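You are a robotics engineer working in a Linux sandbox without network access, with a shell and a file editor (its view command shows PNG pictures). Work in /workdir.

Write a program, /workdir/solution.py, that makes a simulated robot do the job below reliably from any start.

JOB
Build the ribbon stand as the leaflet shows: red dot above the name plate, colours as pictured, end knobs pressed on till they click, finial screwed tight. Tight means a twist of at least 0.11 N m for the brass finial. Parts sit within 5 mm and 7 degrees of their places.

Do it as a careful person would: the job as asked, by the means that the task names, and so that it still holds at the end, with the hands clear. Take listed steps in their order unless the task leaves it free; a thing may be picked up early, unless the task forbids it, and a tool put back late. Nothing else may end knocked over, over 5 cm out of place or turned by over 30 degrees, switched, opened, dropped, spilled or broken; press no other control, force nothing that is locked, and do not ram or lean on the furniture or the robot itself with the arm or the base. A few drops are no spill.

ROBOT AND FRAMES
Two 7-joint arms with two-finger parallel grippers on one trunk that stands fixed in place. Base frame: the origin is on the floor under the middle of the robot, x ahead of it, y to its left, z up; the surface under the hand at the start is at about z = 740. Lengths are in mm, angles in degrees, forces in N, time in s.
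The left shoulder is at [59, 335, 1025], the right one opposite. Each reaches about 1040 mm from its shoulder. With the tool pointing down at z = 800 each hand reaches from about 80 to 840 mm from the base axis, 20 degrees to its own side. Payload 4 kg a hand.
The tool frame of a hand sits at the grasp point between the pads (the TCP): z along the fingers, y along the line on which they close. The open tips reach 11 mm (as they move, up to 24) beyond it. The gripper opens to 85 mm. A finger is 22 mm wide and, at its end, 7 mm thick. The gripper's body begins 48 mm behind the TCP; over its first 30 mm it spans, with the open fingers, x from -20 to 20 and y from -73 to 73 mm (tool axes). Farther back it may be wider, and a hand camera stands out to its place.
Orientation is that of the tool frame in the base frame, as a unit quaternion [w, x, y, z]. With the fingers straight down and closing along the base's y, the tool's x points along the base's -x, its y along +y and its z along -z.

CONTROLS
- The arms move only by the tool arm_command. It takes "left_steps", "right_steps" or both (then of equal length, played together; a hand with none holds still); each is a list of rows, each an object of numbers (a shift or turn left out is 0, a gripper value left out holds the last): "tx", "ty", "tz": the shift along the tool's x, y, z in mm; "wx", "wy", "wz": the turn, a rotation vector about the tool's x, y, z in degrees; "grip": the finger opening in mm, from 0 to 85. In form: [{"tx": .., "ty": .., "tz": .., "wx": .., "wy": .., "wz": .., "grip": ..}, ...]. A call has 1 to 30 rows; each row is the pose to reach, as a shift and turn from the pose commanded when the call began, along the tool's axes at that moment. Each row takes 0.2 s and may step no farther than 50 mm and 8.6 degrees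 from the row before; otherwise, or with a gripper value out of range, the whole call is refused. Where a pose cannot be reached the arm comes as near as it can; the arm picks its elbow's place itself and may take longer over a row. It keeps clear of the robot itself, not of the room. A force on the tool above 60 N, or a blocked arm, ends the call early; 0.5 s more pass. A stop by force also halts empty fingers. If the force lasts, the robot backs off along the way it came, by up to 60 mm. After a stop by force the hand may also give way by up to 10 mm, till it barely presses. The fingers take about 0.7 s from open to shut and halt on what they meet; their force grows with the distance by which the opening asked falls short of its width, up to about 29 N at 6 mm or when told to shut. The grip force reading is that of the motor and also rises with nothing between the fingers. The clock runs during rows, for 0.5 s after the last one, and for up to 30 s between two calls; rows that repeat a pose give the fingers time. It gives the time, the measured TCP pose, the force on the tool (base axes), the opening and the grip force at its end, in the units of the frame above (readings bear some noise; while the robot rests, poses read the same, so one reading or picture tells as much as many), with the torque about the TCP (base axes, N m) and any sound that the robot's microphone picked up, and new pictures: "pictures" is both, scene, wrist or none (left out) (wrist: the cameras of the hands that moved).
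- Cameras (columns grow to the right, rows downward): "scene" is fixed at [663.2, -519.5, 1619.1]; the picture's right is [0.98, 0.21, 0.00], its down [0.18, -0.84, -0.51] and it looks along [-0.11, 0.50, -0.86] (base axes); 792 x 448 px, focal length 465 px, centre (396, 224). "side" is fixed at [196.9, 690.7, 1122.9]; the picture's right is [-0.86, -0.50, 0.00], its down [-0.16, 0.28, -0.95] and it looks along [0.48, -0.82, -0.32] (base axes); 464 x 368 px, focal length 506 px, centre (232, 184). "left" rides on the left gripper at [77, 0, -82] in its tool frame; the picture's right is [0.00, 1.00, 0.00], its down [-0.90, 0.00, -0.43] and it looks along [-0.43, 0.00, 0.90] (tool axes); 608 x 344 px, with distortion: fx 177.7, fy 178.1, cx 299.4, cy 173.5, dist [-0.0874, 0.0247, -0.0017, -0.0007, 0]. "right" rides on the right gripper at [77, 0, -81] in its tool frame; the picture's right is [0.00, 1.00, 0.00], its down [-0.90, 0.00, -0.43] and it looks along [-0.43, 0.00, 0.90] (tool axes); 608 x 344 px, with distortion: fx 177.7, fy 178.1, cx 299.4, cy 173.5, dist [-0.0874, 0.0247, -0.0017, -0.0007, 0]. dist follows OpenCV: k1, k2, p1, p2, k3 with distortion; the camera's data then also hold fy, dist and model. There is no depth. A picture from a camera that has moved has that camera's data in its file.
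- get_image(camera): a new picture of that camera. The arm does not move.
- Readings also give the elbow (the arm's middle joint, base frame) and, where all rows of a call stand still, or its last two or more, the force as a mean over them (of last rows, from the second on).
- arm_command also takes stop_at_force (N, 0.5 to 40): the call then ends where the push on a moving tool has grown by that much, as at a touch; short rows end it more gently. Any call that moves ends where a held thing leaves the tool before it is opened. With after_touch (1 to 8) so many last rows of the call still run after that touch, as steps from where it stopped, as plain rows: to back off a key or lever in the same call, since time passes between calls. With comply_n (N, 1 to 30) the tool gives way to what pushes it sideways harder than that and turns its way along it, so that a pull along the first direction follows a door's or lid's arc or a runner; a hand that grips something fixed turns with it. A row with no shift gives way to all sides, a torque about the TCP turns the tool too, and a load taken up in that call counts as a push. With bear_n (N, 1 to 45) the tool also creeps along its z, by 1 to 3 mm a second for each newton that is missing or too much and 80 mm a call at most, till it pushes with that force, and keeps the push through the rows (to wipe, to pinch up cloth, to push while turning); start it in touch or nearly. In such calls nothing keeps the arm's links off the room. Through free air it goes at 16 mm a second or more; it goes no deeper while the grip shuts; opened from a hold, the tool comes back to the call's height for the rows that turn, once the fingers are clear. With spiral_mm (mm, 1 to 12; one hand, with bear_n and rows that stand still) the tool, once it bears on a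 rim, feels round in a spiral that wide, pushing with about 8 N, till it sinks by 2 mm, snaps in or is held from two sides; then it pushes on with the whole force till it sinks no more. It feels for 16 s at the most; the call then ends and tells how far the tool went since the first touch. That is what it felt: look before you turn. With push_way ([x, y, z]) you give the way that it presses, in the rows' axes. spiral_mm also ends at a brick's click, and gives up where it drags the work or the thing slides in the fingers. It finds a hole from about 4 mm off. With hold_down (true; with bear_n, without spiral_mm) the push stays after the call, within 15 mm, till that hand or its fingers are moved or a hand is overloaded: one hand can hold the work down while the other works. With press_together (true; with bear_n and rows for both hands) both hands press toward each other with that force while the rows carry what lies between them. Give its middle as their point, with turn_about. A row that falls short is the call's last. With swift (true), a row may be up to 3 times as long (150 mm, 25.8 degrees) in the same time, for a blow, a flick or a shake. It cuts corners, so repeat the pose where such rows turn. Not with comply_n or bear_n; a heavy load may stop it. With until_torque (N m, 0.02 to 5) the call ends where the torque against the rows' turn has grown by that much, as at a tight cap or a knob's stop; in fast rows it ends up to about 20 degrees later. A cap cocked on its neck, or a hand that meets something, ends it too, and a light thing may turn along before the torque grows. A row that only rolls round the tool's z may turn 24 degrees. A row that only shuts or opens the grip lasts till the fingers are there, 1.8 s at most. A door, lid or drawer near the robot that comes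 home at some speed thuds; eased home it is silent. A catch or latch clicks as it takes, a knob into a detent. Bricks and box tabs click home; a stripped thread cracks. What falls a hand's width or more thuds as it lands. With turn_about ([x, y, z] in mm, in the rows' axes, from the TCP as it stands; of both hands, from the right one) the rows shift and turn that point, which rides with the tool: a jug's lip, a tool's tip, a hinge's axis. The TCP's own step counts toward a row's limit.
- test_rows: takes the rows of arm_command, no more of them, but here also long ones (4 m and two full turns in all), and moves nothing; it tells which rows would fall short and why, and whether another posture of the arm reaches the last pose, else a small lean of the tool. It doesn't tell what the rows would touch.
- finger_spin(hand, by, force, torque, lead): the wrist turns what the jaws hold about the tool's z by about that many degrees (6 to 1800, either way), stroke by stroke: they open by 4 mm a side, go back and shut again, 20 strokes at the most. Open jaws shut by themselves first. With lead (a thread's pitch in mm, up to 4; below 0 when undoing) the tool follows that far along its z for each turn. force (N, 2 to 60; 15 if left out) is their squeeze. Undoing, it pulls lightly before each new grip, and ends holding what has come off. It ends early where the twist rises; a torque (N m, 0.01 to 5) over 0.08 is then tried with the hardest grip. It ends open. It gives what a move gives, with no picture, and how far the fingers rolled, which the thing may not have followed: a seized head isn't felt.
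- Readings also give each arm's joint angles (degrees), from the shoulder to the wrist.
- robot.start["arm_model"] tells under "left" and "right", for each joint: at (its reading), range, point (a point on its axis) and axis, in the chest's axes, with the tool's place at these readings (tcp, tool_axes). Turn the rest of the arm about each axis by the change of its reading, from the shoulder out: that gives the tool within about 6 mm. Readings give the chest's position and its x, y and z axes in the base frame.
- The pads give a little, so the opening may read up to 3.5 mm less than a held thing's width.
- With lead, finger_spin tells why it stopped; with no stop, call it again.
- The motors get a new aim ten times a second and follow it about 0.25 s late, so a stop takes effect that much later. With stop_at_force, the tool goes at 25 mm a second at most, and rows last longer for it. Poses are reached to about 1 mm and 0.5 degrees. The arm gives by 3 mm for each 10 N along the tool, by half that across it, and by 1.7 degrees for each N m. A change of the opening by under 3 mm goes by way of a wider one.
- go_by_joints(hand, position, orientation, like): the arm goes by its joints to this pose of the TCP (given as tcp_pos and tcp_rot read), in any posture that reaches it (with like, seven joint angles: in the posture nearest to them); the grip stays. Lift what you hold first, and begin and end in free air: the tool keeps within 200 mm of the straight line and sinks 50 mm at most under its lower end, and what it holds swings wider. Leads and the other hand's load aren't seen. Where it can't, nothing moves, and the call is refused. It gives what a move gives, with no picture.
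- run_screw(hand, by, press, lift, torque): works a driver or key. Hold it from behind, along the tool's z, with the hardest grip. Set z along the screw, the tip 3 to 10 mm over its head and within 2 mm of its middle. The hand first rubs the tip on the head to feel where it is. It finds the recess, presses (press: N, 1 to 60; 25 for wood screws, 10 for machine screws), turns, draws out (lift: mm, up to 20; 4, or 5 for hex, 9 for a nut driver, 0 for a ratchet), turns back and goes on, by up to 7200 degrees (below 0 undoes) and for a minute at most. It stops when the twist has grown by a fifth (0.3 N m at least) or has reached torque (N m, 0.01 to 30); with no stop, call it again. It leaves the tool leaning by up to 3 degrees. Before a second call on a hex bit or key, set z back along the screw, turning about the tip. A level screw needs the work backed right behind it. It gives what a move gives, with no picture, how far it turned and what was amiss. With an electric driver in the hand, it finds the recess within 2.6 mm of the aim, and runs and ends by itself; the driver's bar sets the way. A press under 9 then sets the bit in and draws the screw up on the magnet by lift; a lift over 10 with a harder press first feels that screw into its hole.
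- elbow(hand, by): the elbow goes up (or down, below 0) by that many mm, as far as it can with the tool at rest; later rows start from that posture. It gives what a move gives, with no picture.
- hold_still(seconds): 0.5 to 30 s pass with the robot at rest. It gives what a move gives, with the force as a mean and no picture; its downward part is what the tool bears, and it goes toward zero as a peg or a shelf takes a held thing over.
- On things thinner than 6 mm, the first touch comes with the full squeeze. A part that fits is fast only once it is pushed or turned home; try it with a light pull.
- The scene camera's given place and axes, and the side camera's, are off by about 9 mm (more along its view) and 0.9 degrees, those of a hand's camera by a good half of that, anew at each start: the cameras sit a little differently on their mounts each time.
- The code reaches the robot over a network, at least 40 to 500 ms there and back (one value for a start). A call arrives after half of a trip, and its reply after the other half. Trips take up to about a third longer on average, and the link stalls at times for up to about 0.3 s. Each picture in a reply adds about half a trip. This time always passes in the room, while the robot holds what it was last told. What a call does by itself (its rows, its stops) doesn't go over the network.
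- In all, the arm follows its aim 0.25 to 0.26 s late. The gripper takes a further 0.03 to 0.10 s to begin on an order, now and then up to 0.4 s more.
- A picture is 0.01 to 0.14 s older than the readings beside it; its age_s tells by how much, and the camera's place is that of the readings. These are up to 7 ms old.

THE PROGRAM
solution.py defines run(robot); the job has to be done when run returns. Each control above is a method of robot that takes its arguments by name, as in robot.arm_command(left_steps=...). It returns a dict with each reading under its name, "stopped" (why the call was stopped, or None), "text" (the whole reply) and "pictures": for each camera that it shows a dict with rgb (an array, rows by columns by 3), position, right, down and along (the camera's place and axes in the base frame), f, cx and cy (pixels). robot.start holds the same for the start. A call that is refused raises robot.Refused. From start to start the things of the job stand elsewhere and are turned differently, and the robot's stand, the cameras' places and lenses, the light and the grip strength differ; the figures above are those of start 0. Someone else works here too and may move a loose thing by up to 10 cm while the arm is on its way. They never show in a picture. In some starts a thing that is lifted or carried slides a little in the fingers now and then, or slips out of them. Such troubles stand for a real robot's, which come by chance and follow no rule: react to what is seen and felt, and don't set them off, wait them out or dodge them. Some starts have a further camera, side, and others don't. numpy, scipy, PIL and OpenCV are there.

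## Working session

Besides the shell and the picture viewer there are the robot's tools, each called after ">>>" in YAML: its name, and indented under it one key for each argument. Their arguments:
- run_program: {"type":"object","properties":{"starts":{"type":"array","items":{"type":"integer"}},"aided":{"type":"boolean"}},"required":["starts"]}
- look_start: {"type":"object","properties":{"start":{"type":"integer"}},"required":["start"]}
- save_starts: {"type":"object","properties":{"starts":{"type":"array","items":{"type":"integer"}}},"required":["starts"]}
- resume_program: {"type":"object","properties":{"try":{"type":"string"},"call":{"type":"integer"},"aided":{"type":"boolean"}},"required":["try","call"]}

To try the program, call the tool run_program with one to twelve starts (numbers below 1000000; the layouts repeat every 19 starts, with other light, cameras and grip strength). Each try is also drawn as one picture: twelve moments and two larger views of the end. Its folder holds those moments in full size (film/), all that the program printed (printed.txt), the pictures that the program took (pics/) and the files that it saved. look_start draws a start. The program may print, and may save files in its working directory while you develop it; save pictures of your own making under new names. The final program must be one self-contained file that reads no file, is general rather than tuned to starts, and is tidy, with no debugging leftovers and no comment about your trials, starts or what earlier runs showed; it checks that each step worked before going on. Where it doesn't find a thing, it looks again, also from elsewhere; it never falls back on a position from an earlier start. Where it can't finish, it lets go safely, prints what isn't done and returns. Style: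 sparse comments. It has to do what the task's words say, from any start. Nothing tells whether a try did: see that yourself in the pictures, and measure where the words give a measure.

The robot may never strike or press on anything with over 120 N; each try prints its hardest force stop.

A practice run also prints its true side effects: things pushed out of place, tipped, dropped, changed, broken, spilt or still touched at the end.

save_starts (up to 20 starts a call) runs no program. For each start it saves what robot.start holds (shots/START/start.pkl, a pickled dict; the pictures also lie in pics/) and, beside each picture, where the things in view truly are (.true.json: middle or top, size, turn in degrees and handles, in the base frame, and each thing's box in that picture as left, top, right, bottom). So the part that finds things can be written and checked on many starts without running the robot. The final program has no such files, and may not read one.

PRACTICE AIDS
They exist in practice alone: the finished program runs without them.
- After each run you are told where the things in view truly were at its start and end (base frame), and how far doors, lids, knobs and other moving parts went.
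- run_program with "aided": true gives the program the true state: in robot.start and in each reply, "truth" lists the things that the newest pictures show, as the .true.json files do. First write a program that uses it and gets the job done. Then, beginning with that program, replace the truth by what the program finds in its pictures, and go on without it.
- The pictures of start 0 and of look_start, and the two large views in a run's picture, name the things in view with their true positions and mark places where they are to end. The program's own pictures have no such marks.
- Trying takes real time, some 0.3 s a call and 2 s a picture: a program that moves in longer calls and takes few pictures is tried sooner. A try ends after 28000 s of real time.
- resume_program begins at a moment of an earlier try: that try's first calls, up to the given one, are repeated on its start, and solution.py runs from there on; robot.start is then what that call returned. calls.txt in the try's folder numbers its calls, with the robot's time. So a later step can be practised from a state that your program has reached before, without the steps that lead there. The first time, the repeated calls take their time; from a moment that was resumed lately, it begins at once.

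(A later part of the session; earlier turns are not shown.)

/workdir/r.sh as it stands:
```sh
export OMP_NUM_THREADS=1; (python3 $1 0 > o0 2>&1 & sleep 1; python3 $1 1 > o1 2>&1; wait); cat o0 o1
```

```bash
cd /workdir && (time sh r.sh mock.py) 2>&1 | tail -30 | cut -c1-220
```

```text
0 OK cpu 13 sim 922 calls 361 pics 89 Rfo3 v(597,-40,-90) Lpo0 Rfi0 Rar0 Lar0 Rar0 Lar0 Lsp0 Rsp0 Lsp0 Rsp0 Lkn0 Rkn0 Lkn0 Rkn0
2 OK cpu 11 sim 888 calls 344 pics 86 Lpo0 Rfi0 Lar0 Rar0 Lar0 Rar0 Rsp0 Lsp0 Rsp0 Lsp0 Rkn0 Lkn0 Rkn0 Lkn0
4 OK cpu 12 sim 928 calls 364 pics 89 Lfo3 v(579,35,-90) Lpo0 Lfi0 Rar0 Lar0 Rar0 Lar0 Lsp0 Rsp0 Lsp0 Rsp0 Lkn0 Rkn0 Lkn0 Rkn0
6 OK cpu 13 sim 949 calls 369 pics 89 Lfo0 v(506,15,90) Lpo0 Lfi0 Lar0 Rar0 Lar0 Rar0 Rsp0 Lsp0 Rsp0 Lsp0 Rkn0 Lkn0 Rkn0 Lkn0
8 OK cpu 15 sim 961 calls 373 pics 86 Rpo0 Rfi0 Lar0 Rar1 Lar0 Rar1 Rsp1 Lsp0 Rsp1 Lsp0 Rkn3 Lkn0 Rkn3 Lkn0
10 OK cpu 13 sim 923 calls 359 pics 89 Lfo2 v(546,25,90) Lpo0 Rfi0 Lar0 Rar0 Lar0 Rar0 Rsp0 Lsp0 Rsp0 Lsp0 Rkn0 Lkn0 Rkn0 Lkn0
12 OK cpu 12 sim 912 calls 353 pics 86 Lpo0 Rfi0 Rar0 Lar0 Rar0 Lar0 Lsp1 Rsp0 Lsp0 Rsp0 Lkn0 Rkn0 Lkn0 Rkn0
14 OK cpu 12 sim 941 calls 353 pics 86 Lpo0 Rfi0 Lar0 Rar0 Lar1 Rar0 Rsp0 Lsp1 Rsp0 Lsp0 Rkn0 Lkn0 Rkn0 Lkn0
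16 OK cpu 13 sim 902 calls 350 pics 86 Lpo3 Rfi0 Lar0 Rar0 Lar0 Rar0 Rsp0 Lsp0 Rsp0 Lsp0 Rkn0 Lkn0 Rkn0 Lkn0
1 OK cpu 11 sim 922 calls 356 pics 89 Lfo0 v(518,65,90) Lpo0 Rfi0 Lar0 Rar0 Lar1 Rar0 Rsp0 Lsp1 Rsp0 Lsp0 Rkn0 Lkn0 Rkn0 Lkn0
3 OK cpu 11 sim 958 calls 377 pics 89 Rpo0 Rfi0 Lar0 Rar0 Lar0 Rar0 Rsp0 Rsp0 v Lsp0 Rsp0 Lsp0 Rkn0 Lkn0 Rkn0 Lkn0
5 OK cpu 13 sim 964 calls 372 pics 89 Lfo0 v(487,16,-90) Rpo0 Lfi0 Rar0 Lar0 Rar0 Lar0 Lsp0 Rsp0 Lsp0 Rsp0 Lkn0 Rkn0 Lkn0 Rkn0
7 OK cpu 14 sim 914 calls 358 pics 89 Lfo0 v(581,112,-90) Lpo0 Lfi1 Rar0 Lar0 Rar0 Lar0 Lsp0 Rsp0 Lsp0 Rsp0 Lkn0 Rkn0 Lkn0 Rkn0
9 OK cpu 12 sim 902 calls 349 pics 86 Lpo0 Lfi1 Rar0 Lar0 Rar0 Lar0 Lsp0 Rsp0 Lsp0 Rsp0 Lkn0 Rkn0 Lkn0 Rkn0
11 OK cpu 11 sim 898 calls 348 pics 86 Lpo0 Lfi1 Lar0 Rar0 Lar0 Rar0 Rsp0 Lsp0 Rsp0 Lsp0 Rkn0 Lkn0 Rkn0 Lkn0
13 OK cpu 12 sim 933 calls 366 pics 89 Lfo0 v(562,71,-90) Lpo2 Rfi0 Rar0 Lar0 Rar0 Lar0 Lsp0 Rsp0 Lsp0 Rsp0 Lkn0 Rkn0 Lkn0 Rkn0
15 OK cpu 13 sim 936 calls 364 pics 89 Rfo0 v(493,-43,-90) Lpo0 Rfi1 Rar0 Lar0 Rar0 Lar0 Lsp0 Rsp0 Lsp0 Rsp0 Lkn0 Rkn0 Lkn0 Rkn0
17 OK cpu 12 sim 923 calls 358 pics 89 Lfo2 v(595,44,90) Lpo0 Lfi0 Lar0 Rar0 Lar0 Rar0 Rsp0 Lsp0 Rsp0 Lsp0 Rkn0 Lkn0 Rkn0 Lkn0

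real	1m56.160s
user	3m43.020s
sys	0m0.151s
```

```bash
cd /workdir && sed -n 1,520p solution.py
```

```text
"""Builds the ribbon stand: foot, post, finial, spool arms, spools, end knobs."""
import collections
import contextlib
import functools
import itertools

import cv2
import numpy as np
from scipy import ndimage
from scipy.sparse import csgraph
from scipy.spatial.transform import Rotation

X, Y, Z = np.eye(3)
DOWN = np.diag([-1.0, 1.0, -1.0])
TABLE = 740.0


class Trouble(Exception):
    """A step did not work out."""
    thing = None


class Lost(Trouble):
    """A thing has to be looked for."""

    def __init__(self, thing, why):
        super().__init__(f"the {thing} {why}")
        self.thing = thing


class Dropped(Lost):
    """A thing has fallen."""


# ---------------------------------------------------------------- geometry

def vec(*values):
    return np.array(values, float)


def norm(v):
    return np.sqrt(np.einsum("...i,...i", v, v))


def unit(v):
    return v / np.maximum(norm(v), 1e-9)[..., None]


def cross(a, b):
    return vec(a[1] * b[2] - a[2] * b[1], a[2] * b[0] - a[0] * b[2], a[0] * b[1] - a[1] * b[0])


def across(v, axis):
    return v - (v @ axis) * axis


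def sin(degrees):
    return np.sin(np.radians(degrees))


def cos(degrees):
    return np.cos(np.radians(degrees))


def wrap(degrees, period=360):
    return (degrees + period / 2) % period - period / 2


def heading(v):
    return np.degrees(np.arctan2(v[1], v[0]))


def angle(a, b):
    return np.degrees(np.arccos(np.clip(unit(a) @ unit(b), -1, 1)))


def turn(rotvec):
    return cv2.Rodrigues(np.radians(np.asarray(rotvec, float)))[0]


def turn_of(R):
    return Rotation.from_matrix(R).as_rotvec(degrees=True)


def swing(a, b):
    """The shortest turn that takes direction a to direction b."""
    axis = cross(a, b)
    if norm(axis) < 1e-6:
        axis = cross(a, X if abs(a[0]) < 0.9 else Y)
    return turn(unit(axis) * angle(a, b))


def leaning(yaw, tilt=0):
    """Tool axes with the camera uppermost, on the side opposite to yaw."""
    return turn(yaw * Z) @ turn(tilt * Y) @ DOWN


class Pose:
    def __init__(self, p=(0, 0, 0), R=np.eye(3)):
        self.p, self.R = np.array(p, float), R

    def __matmul__(self, other):
        return Pose(self.p + self.R @ other.p, self.R @ other.R)

    def inverse(self):
        return Pose(-self.p @ self.R, self.R.T)

    def out(self, points):
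        return np.asarray(points, float) @ self.R.T + self.p

    def into(self, points):
        return (points - self.p) @ self.R

    def shifted(self, shift):
        return Pose(self.p + shift, self.R)

    def turned(self, R, about):
        return Pose(about + R @ (self.p - about), R @ self.R)

    def toward(self, other, share):
        twist = turn_of(self.R.T @ other.R)
        return Pose(self.p + share * (other.p - self.p), self.R @ turn(share * twist))

    def apart(self, other):
        """The distance and the angle between two poses."""
        return norm(other.p - self.p), np.degrees(np.arccos(np.clip((np.sum(self.R * other.R) - 1) / 2, -1, 1)))

    @property
    def axis(self):
        return self.R[:, 2]


class Box:
    def __init__(self, xs, ys, zs):
        low, high = np.sort(np.array([xs, ys, zs], float)).T
        self.middle, self.half = (low + high) / 2, (high - low) / 2

    def distance(self, points):
        d = np.abs(points - self.middle) - self.half
        return norm(np.maximum(d, 0)) + np.minimum(d.max(-1), 0)

    def hides(self, eye, points, grow):
        ray = points - eye + 1e-9
        a = (self.middle - self.half - grow - eye) / ray
        b = (self.middle + self.half + grow - eye) / ray
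        return np.maximum(np.minimum(a, b).max(-1), 0) < np.minimum(np.maximum(a, b).min(-1), 1)

    def lines(self):
        corners = [vec(*signs) for signs in itertools.product((-1, 1), repeat=3)]
        return [line(self.middle + a * self.half, self.middle + b * self.half)
                for a, b in itertools.combinations(corners, 2) if a @ b == 1]

    def outline(self, eye):
        return []


class Cone:
    """A cone's frustum about the z axis."""

    def __init__(self, z0, z1, r0, r1=None):
        self.z0, self.z1, self.r0 = z0, z1, r0
        self.r1 = r0 if r1 is None else r1
        self.slope = (self.r1 - r0) / (z1 - z0)

    def radius(self, z):
        return self.r0 + self.slope * (z - self.z0)

    def distance(self, points):
        z = points[..., 2]
        side = norm(points[..., :2]) - self.radius(np.clip(z, self.z0, self.z1))
        end = np.maximum(self.z0 - z, z - self.z1)
        return np.hypot(np.maximum(side, 0), np.maximum(end, 0)) + np.minimum(np.maximum(side, end), 0)

    def hides(self, eye, points, grow):
        ray = points - eye + 1e-9
        a, b = (self.z0 - grow - eye[2]) / ray[..., 2], (self.z1 + grow - eye[2]) / ray[..., 2]
        first, last = np.maximum(np.minimum(a, b), 0), np.minimum(np.maximum(a, b), 1)
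        r, dr = self.radius(eye[2]) + grow * np.hypot(1, self.slope), self.slope * ray[..., 2]
        square = norm(ray[..., :2]) ** 2 - dr ** 2 + 1e-9
        linear = ray[..., :2] @ eye[:2] - r * dr
        t = np.stack([first, last, np.minimum(np.maximum(-linear / square, first), last)])
        return (first < last) & ((square * t * t + 2 * linear * t).min(0) + eye[:2] @ eye[:2] < r * r)

    def outline(self, eye):
        ratio = self.radius(eye[2]) / max(norm(eye[:2]), 1e-6)
        if abs(ratio) >= 1 or self.z1 - self.z0 < 2.5:
            return []
        sides = [heading(eye) + sign * np.degrees(np.arccos(ratio)) for sign in (-1, 1)]
        return [line((self.r0 * cos(a), self.r0 * sin(a), self.z0),
                     (self.r1 * cos(a), self.r1 * sin(a), self.z1)) for a in sides]


class Placed:
    """A solid in a frame of its own."""

    def __init__(self, solid, pose):
        self.solid, self.pose = solid, pose

    def distance(self, points):
        return self.solid.distance(self.pose.into(points))

    def hides(self, eye, points, grow):
        return self.solid.hides(self.pose.into(eye), self.pose.into(points), grow)

    def outline(self, eye):
        return []


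def line(a, b):
    """Edge samples as rows of point and tangent."""
    a, b = vec(*a), vec(*b)
    n = int(np.clip(norm(b - a) / 2, 2, 40))
    points = a + ((np.arange(n) + 0.5) / n)[:, None] * (b - a)
    return np.hstack([points, np.tile(unit(b - a), (n, 1))])


def ring(middle, radius, u=X, v=Y):
    a = np.linspace(0, 360, int(np.clip(radius * 3.5, 16, 64)), endpoint=False)[:, None]
    return np.hstack([vec(*middle) + radius * (cos(a) * u + sin(a) * v), cos(a) * v - sin(a) * u])


def grid(xs, ys, zs):
    return np.stack(np.meshgrid(xs, ys, zs, indexing="ij"), -1).reshape(-1, 3).astype(float)


def frame(xs, ys, z):
    corners = [(xs[0], ys[0], z), (xs[1], ys[0], z), (xs[1], ys[1], z), (xs[0], ys[1], z)]
    return [line(a, b) for a, b in zip(corners, corners[1:] + corners[:1])]


# ---------------------------------------------------------------- the parts

class Shape:
    """Solids for sight and clearance, the edges and tints that show, and the ways to lie."""

    def __init__(self, name, solids, edges=(), length=0.0, radius=0.0, tints=(), rests=(), twins=(), leans=(),
                 stands=True):
        self.name, self.solids, self.edges = name, solids, np.vstack([np.zeros((0, 6)), *edges])
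        self.length, self.radius, self.tints, self.twins = length, radius, tints, list(twins)
        self.bulk, self.slim = np.hypot(length / 2, radius), radius < 50
        self.round = all(isinstance(solid, Cone) for solid in solids)
        self.rests, self.leans = ([Pose((TABLE + height) * Z, turn(by)) @ Pose(-length / 2 * Z) for by, height in ways]
                                  for ways in ([(0 * Z, length / 2)] * stands + list(rests), leans))


def flips(height, *axes):
    """Half turns after which a shape looks nearly the same."""
    return [Pose().turned(turn(180 * axis), height * Z) for axis in axes]


def lathed(name, cones, rings, **more):
    cones = [Cone(*cone) for cone in cones]
    return Shape(name, cones, [ring((0, 0, z), r) for z, r in rings], cones[-1].z1,
                 max(cone.r0 for cone in cones), **more)


# The stand's frame: x along the arms, the name plate and the red dot toward -y.
# As the leaflet shows it: colour, side and the hole's height on the post.
PEGS = (("red", -1, 68.0), ("gold", 1, 104.0), ("blue", -1, 146.0), ("pink", 1, 182.0))
PLATE, SOCKET, POST_TOP, DOT = 12.0, 42.0, 205.0, 124.3
TENON, SHOULDER, THREAD = 30.0, 70.0, 6.0
PLAY = 1.9  # degrees by which the post rocks in the foot, and an arm in the post

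_slab, _socket = Box((-75, 75), (-55, 55), (0, PLATE)), Box((-27.5, 27.5), (-21.5, 21.5), (PLATE, 38.5))
_rims = _slab.lines() + frame((-27.5, 27.5), (-21.5, 21.5), SOCKET) + frame((-20.5, 20.5), (-14.5, 14.5), 38.5)
_label = frame((-36, 36), (-48, -29), PLATE + 0.5)
FOOT = Shape("foot", [_slab, _socket], [rim[1::3] for rim in _rims] + _label + 2 * _label[1::2],
             SOCKET, 93, ["iron"], twins=flips(0, Z))
_beam = Box((-20, 20), (-14, 14), (0, POST_TOP))
POST = Shape("post", [_beam, Cone(POST_TOP, 216, 2.8)],
             _beam.lines() + [ring((20 * side, 0, z), 5.9, Y, Z) for _, side, z in PEGS]
             + [ring((0, -14, DOT), 9, X, Z)],
             216, 25, ["beech"], [(90 * X, 14), (90 * Y, 20)], flips(POST_TOP / 2, X, Y, Z))
_block = Box((-57, 57), (-57, 57), (0, 30))
HOLDER = Shape("holder", [_block], _block.lines(), 30, 81, ["beech"])
HOLES = [Pose(place) for place in grid((-35, 35), (-35, 35), [8])]
_page = Pose((0, -96, 1), turn(-28 * X))
LEAFLET = Shape("leaflet", [Box((-210, 210), (-93, 96), (1, 6)), Placed(Box((-210, 210), (0, 40), (0, 299)), _page)],
                [line(*_page.out(ends)) for ends in ([(-210, 0, 0), (210, 0, 0)], [(-210, 0, 0), (-210, 0, 200)],
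                                                     [(210, 0, 0), (210, 0, 200)])], 265, 232, ["paper"])
ARM = lathed("arm", [(0, 2, 4.2, 6), (2, TENON, 6), (TENON, 69, 7.5), (69, SHOULDER, 7.5, 6.5), (SHOULDER, 82, 4)],
             [(1.5, 6), (TENON, 7.5), (69, 7.5), (81.5, 3.8)],
             tints=["walnut", "gloss"], rests=[(90 * Y, 7.5)], twins=flips(41, X), stands=False)
SPOOL = lathed("spool", [(0, 1.5, 28), (1.5, 28.5, 25), (28.5, 30, 28)], [(0, 28.1), (0, 7.9), (30, 28.1), (30, 7.9)],
               tints=["white", "red", "gold", "blue", "pink"], rests=[(90 * Y, 28)], leans=[(19 * Y, 23), (45 * Y, 30)])
KNOB = lathed("knob", [(0, 17, 14), (17, 21, 14, 8.5)], [(0, 14), (17, 14), (0, 4.1)],
              tints=["white"], rests=[(90 * Y, 14), (180 * Y, 10.5)], twins=flips(10.5, X), leans=[(40 * Y, 16)])
FINIAL = lathed("finial", [(0, 11, 9), (11, 15, 9, 14.5), (15, 25, 14.5), (25, 32, 14.5, 9), (32, 36, 9, 1)],
                [(0, 9), (15, 14.5), (25, 14.5)], tints=["brass"],
                rests=[(sign * tilt * Y, height) for tilt, height in ((76, 14.5), (131, 17)) for sign in (1, -1)],
                leans=[(98 * Y, 15)])


class Thing:
    def __init__(self, shape, pose, colour=None, host=None):
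        self.shape, self.pose, self.colour, self.host = shape, pose, colour, host

    def __str__(self):
        return f"{self.colour} {self.shape.name}" if self.colour else self.shape.name

    @property
    def middle(self):
        return self.pose.p + self.shape.length / 2 * self.pose.axis

    @property
    def upright(self):
        return self.pose.axis[2] > 0.9

    @property
    def balls(self):
        points = self.pose.out(self.shape.edges[::7, :3])
        return np.c_[points, np.zeros(len(points))]

    def at(self, pose):
        return Thing(self.shape, pose, self.colour)

    def distance(self, points):
        local = self.pose.into(points)
        return np.min([solid.distance(local) for solid in self.shape.solids], 0)

    def cuts(self, others):
        return any(other.distance(self.middle) < 5.5 or np.mean(other.distance(self.balls[:, :3]) < -5) > 0.1
                   for other in others if other is not self.host)

    def hides(self, eye, points, grow):
        way, bulk = self.middle - eye, self.shape.bulk + max(grow, 0)
        hidden = (unit(points - eye) @ way) ** 2 > way @ way - bulk ** 2
        if hidden.any():
            eye, local = self.pose.into(eye), self.pose.into(points[hidden])
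            hidden[hidden] = np.any([solid.hides(eye, local, grow) for solid in self.shape.solids], 0)
        return hidden

    def edges(self, eye):
        """Points and tangents of the edges that face the eye."""
        local = self.pose.into(eye)
        rows = np.vstack([self.shape.edges] + [e for s in self.shape.solids for e in s.outline(local)])
        points, tangents = self.pose.out(rows[:, :3]), rows[:, 3:] @ self.pose.R.T
        shown = ~self.hides(eye, points, -0.25) & (np.abs((unit(points - eye) * tangents).sum(1)) < cos(15))
        return points[shown], tangents[shown]


def tip_reach(opening):
    """How far the finger tips reach beyond the TCP."""
    return np.sqrt(57.15 ** 2 - (opening / 2 - 4.9) ** 2) - 32.5


@functools.lru_cache(None)
def hand_balls(opening):
    """Balls, as middle and radius in the tool frame, that cover the gripper, its camera and the wrist."""
    tip, half = tip_reach(opening), opening / 2
    balls = [(0, 0, -88, 42), (0, 0, -125, 44), (0, 0, -165, 46), (0, 0, -205, 48), (0, 0, -250, 52),
             (0, 0, -310, 64), (78, 0, -101, 27), (50, 0, -112, 22), (-44, 0, -101, 27)]
    for s in (-1, 1):
        balls += [(x, s * (half + 4), tip - back, 4.5) for x in (-7, 7) for back in (4, 15, 28)]
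        balls += [(0, s * (half + 8), tip - back, 8.5) for back in (14, 28)]
        balls += [(0, s * (half + 13), tip - 54, 22), (0, s * (half / 2 + 31), -66, 24), (58, s * 25, -152, 30)]
    return np.array(balls, float)


def gripper(pose, opening):
    tip, half = tip_reach(opening), opening / 2
    solids = [Box((-20, 20), (-66, 66), (-100, -48)), Box((-32, 32), (-40, 40), (-100, -58))]
    for s in (-1, 1):
        solids += [Box((-11, 11), (s * half, s * (half + 7)), (tip - 38, tip)),
                   Box((-9, 9), (s * half, s * (half + 14)), (tip - 38, tip - 5)),
                   Box((-19, 19), (s * (half - 2), s * (half + 32)), (-60, tip - 37)),
                   Box((-19, 19), (s * max(half - 16, 0), s * half), (-60, tip - 47))]
    return Thing(Shape("gripper", solids, radius=125), pose)


# ---------------------------------------------------------------- seeing

# Tints against the table's: logs of red/green, blue/green and green, then their spreads.
TINTS = {"table": ((0, 0, 0), (0.09, 0.08, 0.9)), "iron": ((0.22, 0.02, -0.5), (0.09, 0.09, 0.55)),
         "white": ((0.24, 0, 0.65), (0.1, 0.12, 0.5)), "paper": ((0.24, -0.03, 0.55), (0.1, 0.12, 0.7)),
         "beech": ((0.4, -0.29, 0.35), (0.17, 0.2, 0.8)), "walnut": ((0.54, -0.26, 0), (0.2, 0.18, 1.1)),
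         "brass": ((0.45, -0.75, 0.1), (0.2, 0.33, 1.0)), "red": ((1.3, 0.15, -1.1), (0.7, 0.3, 1.2)),
         "gold": ((0.47, -0.65, -0.3), (0.2, 0.45, 1.0)), "blue": ((-0.25, 0.55, -0.6), (0.45, 0.35, 1.0)),
         "pink": ((0.6, 0.15, -0.2), (0.22, 0.15, 0.9)), "gloss": ((0.3, -0.04, 0.3), (0.11, 0.12, 0.6))}


def sample(image, pixels):
    flat = np.ascontiguousarray(pixels, np.float32).reshape(-1, 2)
    padded = np.zeros((len(flat) // 512 + 1, 512, 2), np.float32)
    padded.reshape(-1, 2)[:len(flat)] = flat
    values = cv2.remap(image, padded, None, cv2.INTER_LINEAR, borderMode=cv2.BORDER_REPLICATE)
    return values.reshape((-1,) + image.shape[2:])[:len(flat)].reshape(pixels.shape[:-1] + image.shape[2:])


class Mount:
    """How a camera truly sits, relative to where it is said to sit."""

    def __init__(self):
        self.pose, self.lever, self.ground = Pose(), None, None


class View:
    def __init__(self, picture, mount, blinds=(), tool=None):
        axes = np.array([picture["right"], picture["down"], picture["along"]], float).T
        self.said = Pose(picture["position"], Rotation.from_matrix(axes).as_matrix())
        if tool is not None:
            if mount.lever is None:
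                mount.lever = self.said.into(tool.p)
            self.said.p = tool.p - self.said.R @ mount.lever
        self.mount, self.blinds = mount, list(blinds)
        self.focal = vec(picture["f"], picture.get("fy", picture["f"]))
        self.centre = vec(picture["cx"], picture["cy"]) - 0.5
        self.lens = picture.get("dist", np.zeros(5))
        self.rgb = cv2.GaussianBlur(np.asarray(picture["rgb"], np.float32), (0, 0), 0.6)
        self.vivid = 2 * self.rgb - self.rgb.mean(-1, keepdims=True)
        self.size = vec(*self.rgb.shape[1::-1])
        self.tint, self.likenesses = None, {}

    @property
    def pose(self):
        return self.said @ self.mount.pose

    def project(self, points):
        local = self.pose.into(points)
        depth = np.maximum(local[..., 2], 0.2 * norm(local))
        x, y = local[..., 0] / depth, local[..., 1] / depth
        k1, k2, p1, p2, k3 = self.lens
        r = x * x + y * y
        gain = 1 + r * (k1 + r * (k2 + r * k3))
        bent = np.stack([x * gain + 2 * p1 * x * y + p2 * (r + 2 * x * x),
                         y * gain + 2 * p2 * x * y + p1 * (r + 2 * y * y)], -1)
        return np.where(local[..., 2:] > 5, bent * self.focal + self.centre, -1e3)

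    def shows(self, points, others=(), border=4):
        pixels = self.project(points)
        shown = np.all((pixels > border) & (pixels < self.size - 1 - border), -1)
        eye = self.pose.p
        for things, grow in ((self.blinds, 1.5), (others, 0.5)):
            for thing in things:
                shown[shown] = ~thing.hides(eye, points[shown], grow)
        return shown

    def balance(self, points):
        """Takes the commonest tint at these points of the table as the one to compare with."""
        red, green, blue = cv2.split(np.log(self.rgb + 6))
        tint = cv2.merge([red - green, blue - green, green])
        if len(points) > 60 or self.mount.ground is None:
            found = sample(tint, self.project(points))
            ground = np.median(found, 0)
            for _ in range(6):
                off = norm((found - ground)[:, :2])
                ground = np.median(found[off <= np.median(off)], 0)
            self.mount.ground = ground
        self.tint = tint - self.mount.ground

    def nearness(self, tint, spread):
        return 1 / (1 + norm((self.tint - np.float32(tint)) / np.float32(spread)) ** 4)

    def likeness(self, tints):
        """A picture of how much each pixel looks like one of these tints."""
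        for name in set(tints) - set(self.likenesses):
            self.likenesses[name] = self.nearness(*TINTS[name])
        return np.max([self.likenesses[name] for name in tints], 0)

    def edges(self, thing, others=()):
        """A thing's edge points in sight, with their pixels and their normals in the picture."""
        points, tangents = thing.edges(self.pose.p)
        shown = self.shows(points, [other for other in others if other is not thing])
        points, tangents = points[shown], tangents[shown]
        pixels = self.project(points)
        along = unit(self.project(points + 0.2 * tangents) - pixels)
        return points, pixels, along[:, ::-1] * (1, -1)

    def steps(self, pixels, normals, reach):
        """Offset along each normal to the likeliest step in colour, and that step's strength."""
        offsets = np.arange(-reach - 1, reach + 1.01, 0.5)
        strip = sample(self.vivid, pixels[:, None] + offsets[:, None] * normals[:, None])
        rise = norm(strip[:, 2:] - strip[:, :-2])
        before, here, after = rise[:, :-2], rise[:, 1:-1], rise[:, 2:]
        strength = here / np.sqrt(strip[:, 2:-2].mean(-1) + 20) * ((here >= before) & (here > after))
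        merit = np.sqrt(np.minimum(strength, 4)) * np.exp(-0.7 * (offsets[2:-2] / reach) ** 2)
        best = np.arange(len(pixels)), merit.argmax(1)
        bend = np.minimum(before[best] - 2 * here[best] + after[best], -1e-6)
        fraction = np.clip((before[best] - after[best]) / (2 * bend), -0.5, 0.5)
        return offsets[2:-2][best[1]] + 0.5 * fraction, strength[best]


def evidence(thing, views, others):
    """How many of a thing's edge points in sight lie on an edge in the pictures, and how many there are."""
    hits = count = 0
    for view in views:
        points, pixels, normals = view.edges(thing, others)
        if len(points):
            slack = max(1.0, 0.8 * view.focal[0] / norm(thing.middle - view.pose.p))
            miss, strength = view.steps(pixels, normals, 1.5)
            at = pixels + miss[:, None] * normals
            over, along = (norm(sample(view.vivid, at + v) - sample(view.vivid, at - v))
                           for v in (0.7 * normals, normals[:, ::-1] * (0.7, -0.7)))
            hits += np.sum(np.clip((strength - 0.25) / 0.4, 0, 1) * (abs(miss) < slack) * (along < 0.45 * over))
            count += len(points)
    return hits, count


def agreement(thing, views, others):
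    hits, count = evidence(thing, views, others)
    return hits / max(count, 20)


def merit(thing, views, others):
    return np.dot(evidence(thing, views, others), (1, -0.4))


def freedoms(shifts=(), turns=(), mm=30.0, degrees=30.0, lever=(0, 0, 0)):
    """Columns of the motions that a fit may use, each as long as is likely."""
    columns = [np.r_[mm * v, 0, 0, 0] for v in shifts]
    columns += [np.radians(degrees) * np.r_[cross(v, lever), v] for v in turns]
    return np.array(columns).reshape(-1, 6).T


def fit(bodies, views, others=(), reaches=(5, 3, 2, 1.5), mounts=()):
    """Moves bodies, each (things, freedoms), and camera mounts till the edges match the views."""
    slack = freedoms((X, Y, Z), (X, Y, Z), 6, 1.5)
    starts = np.cumsum([0] + [free.shape[1] for _, free in bodies] + [6] * len(mounts))
    others = list(others) + [t for things, _ in bodies for t in things if t not in others]
    total = np.zeros(starts[-1])
```

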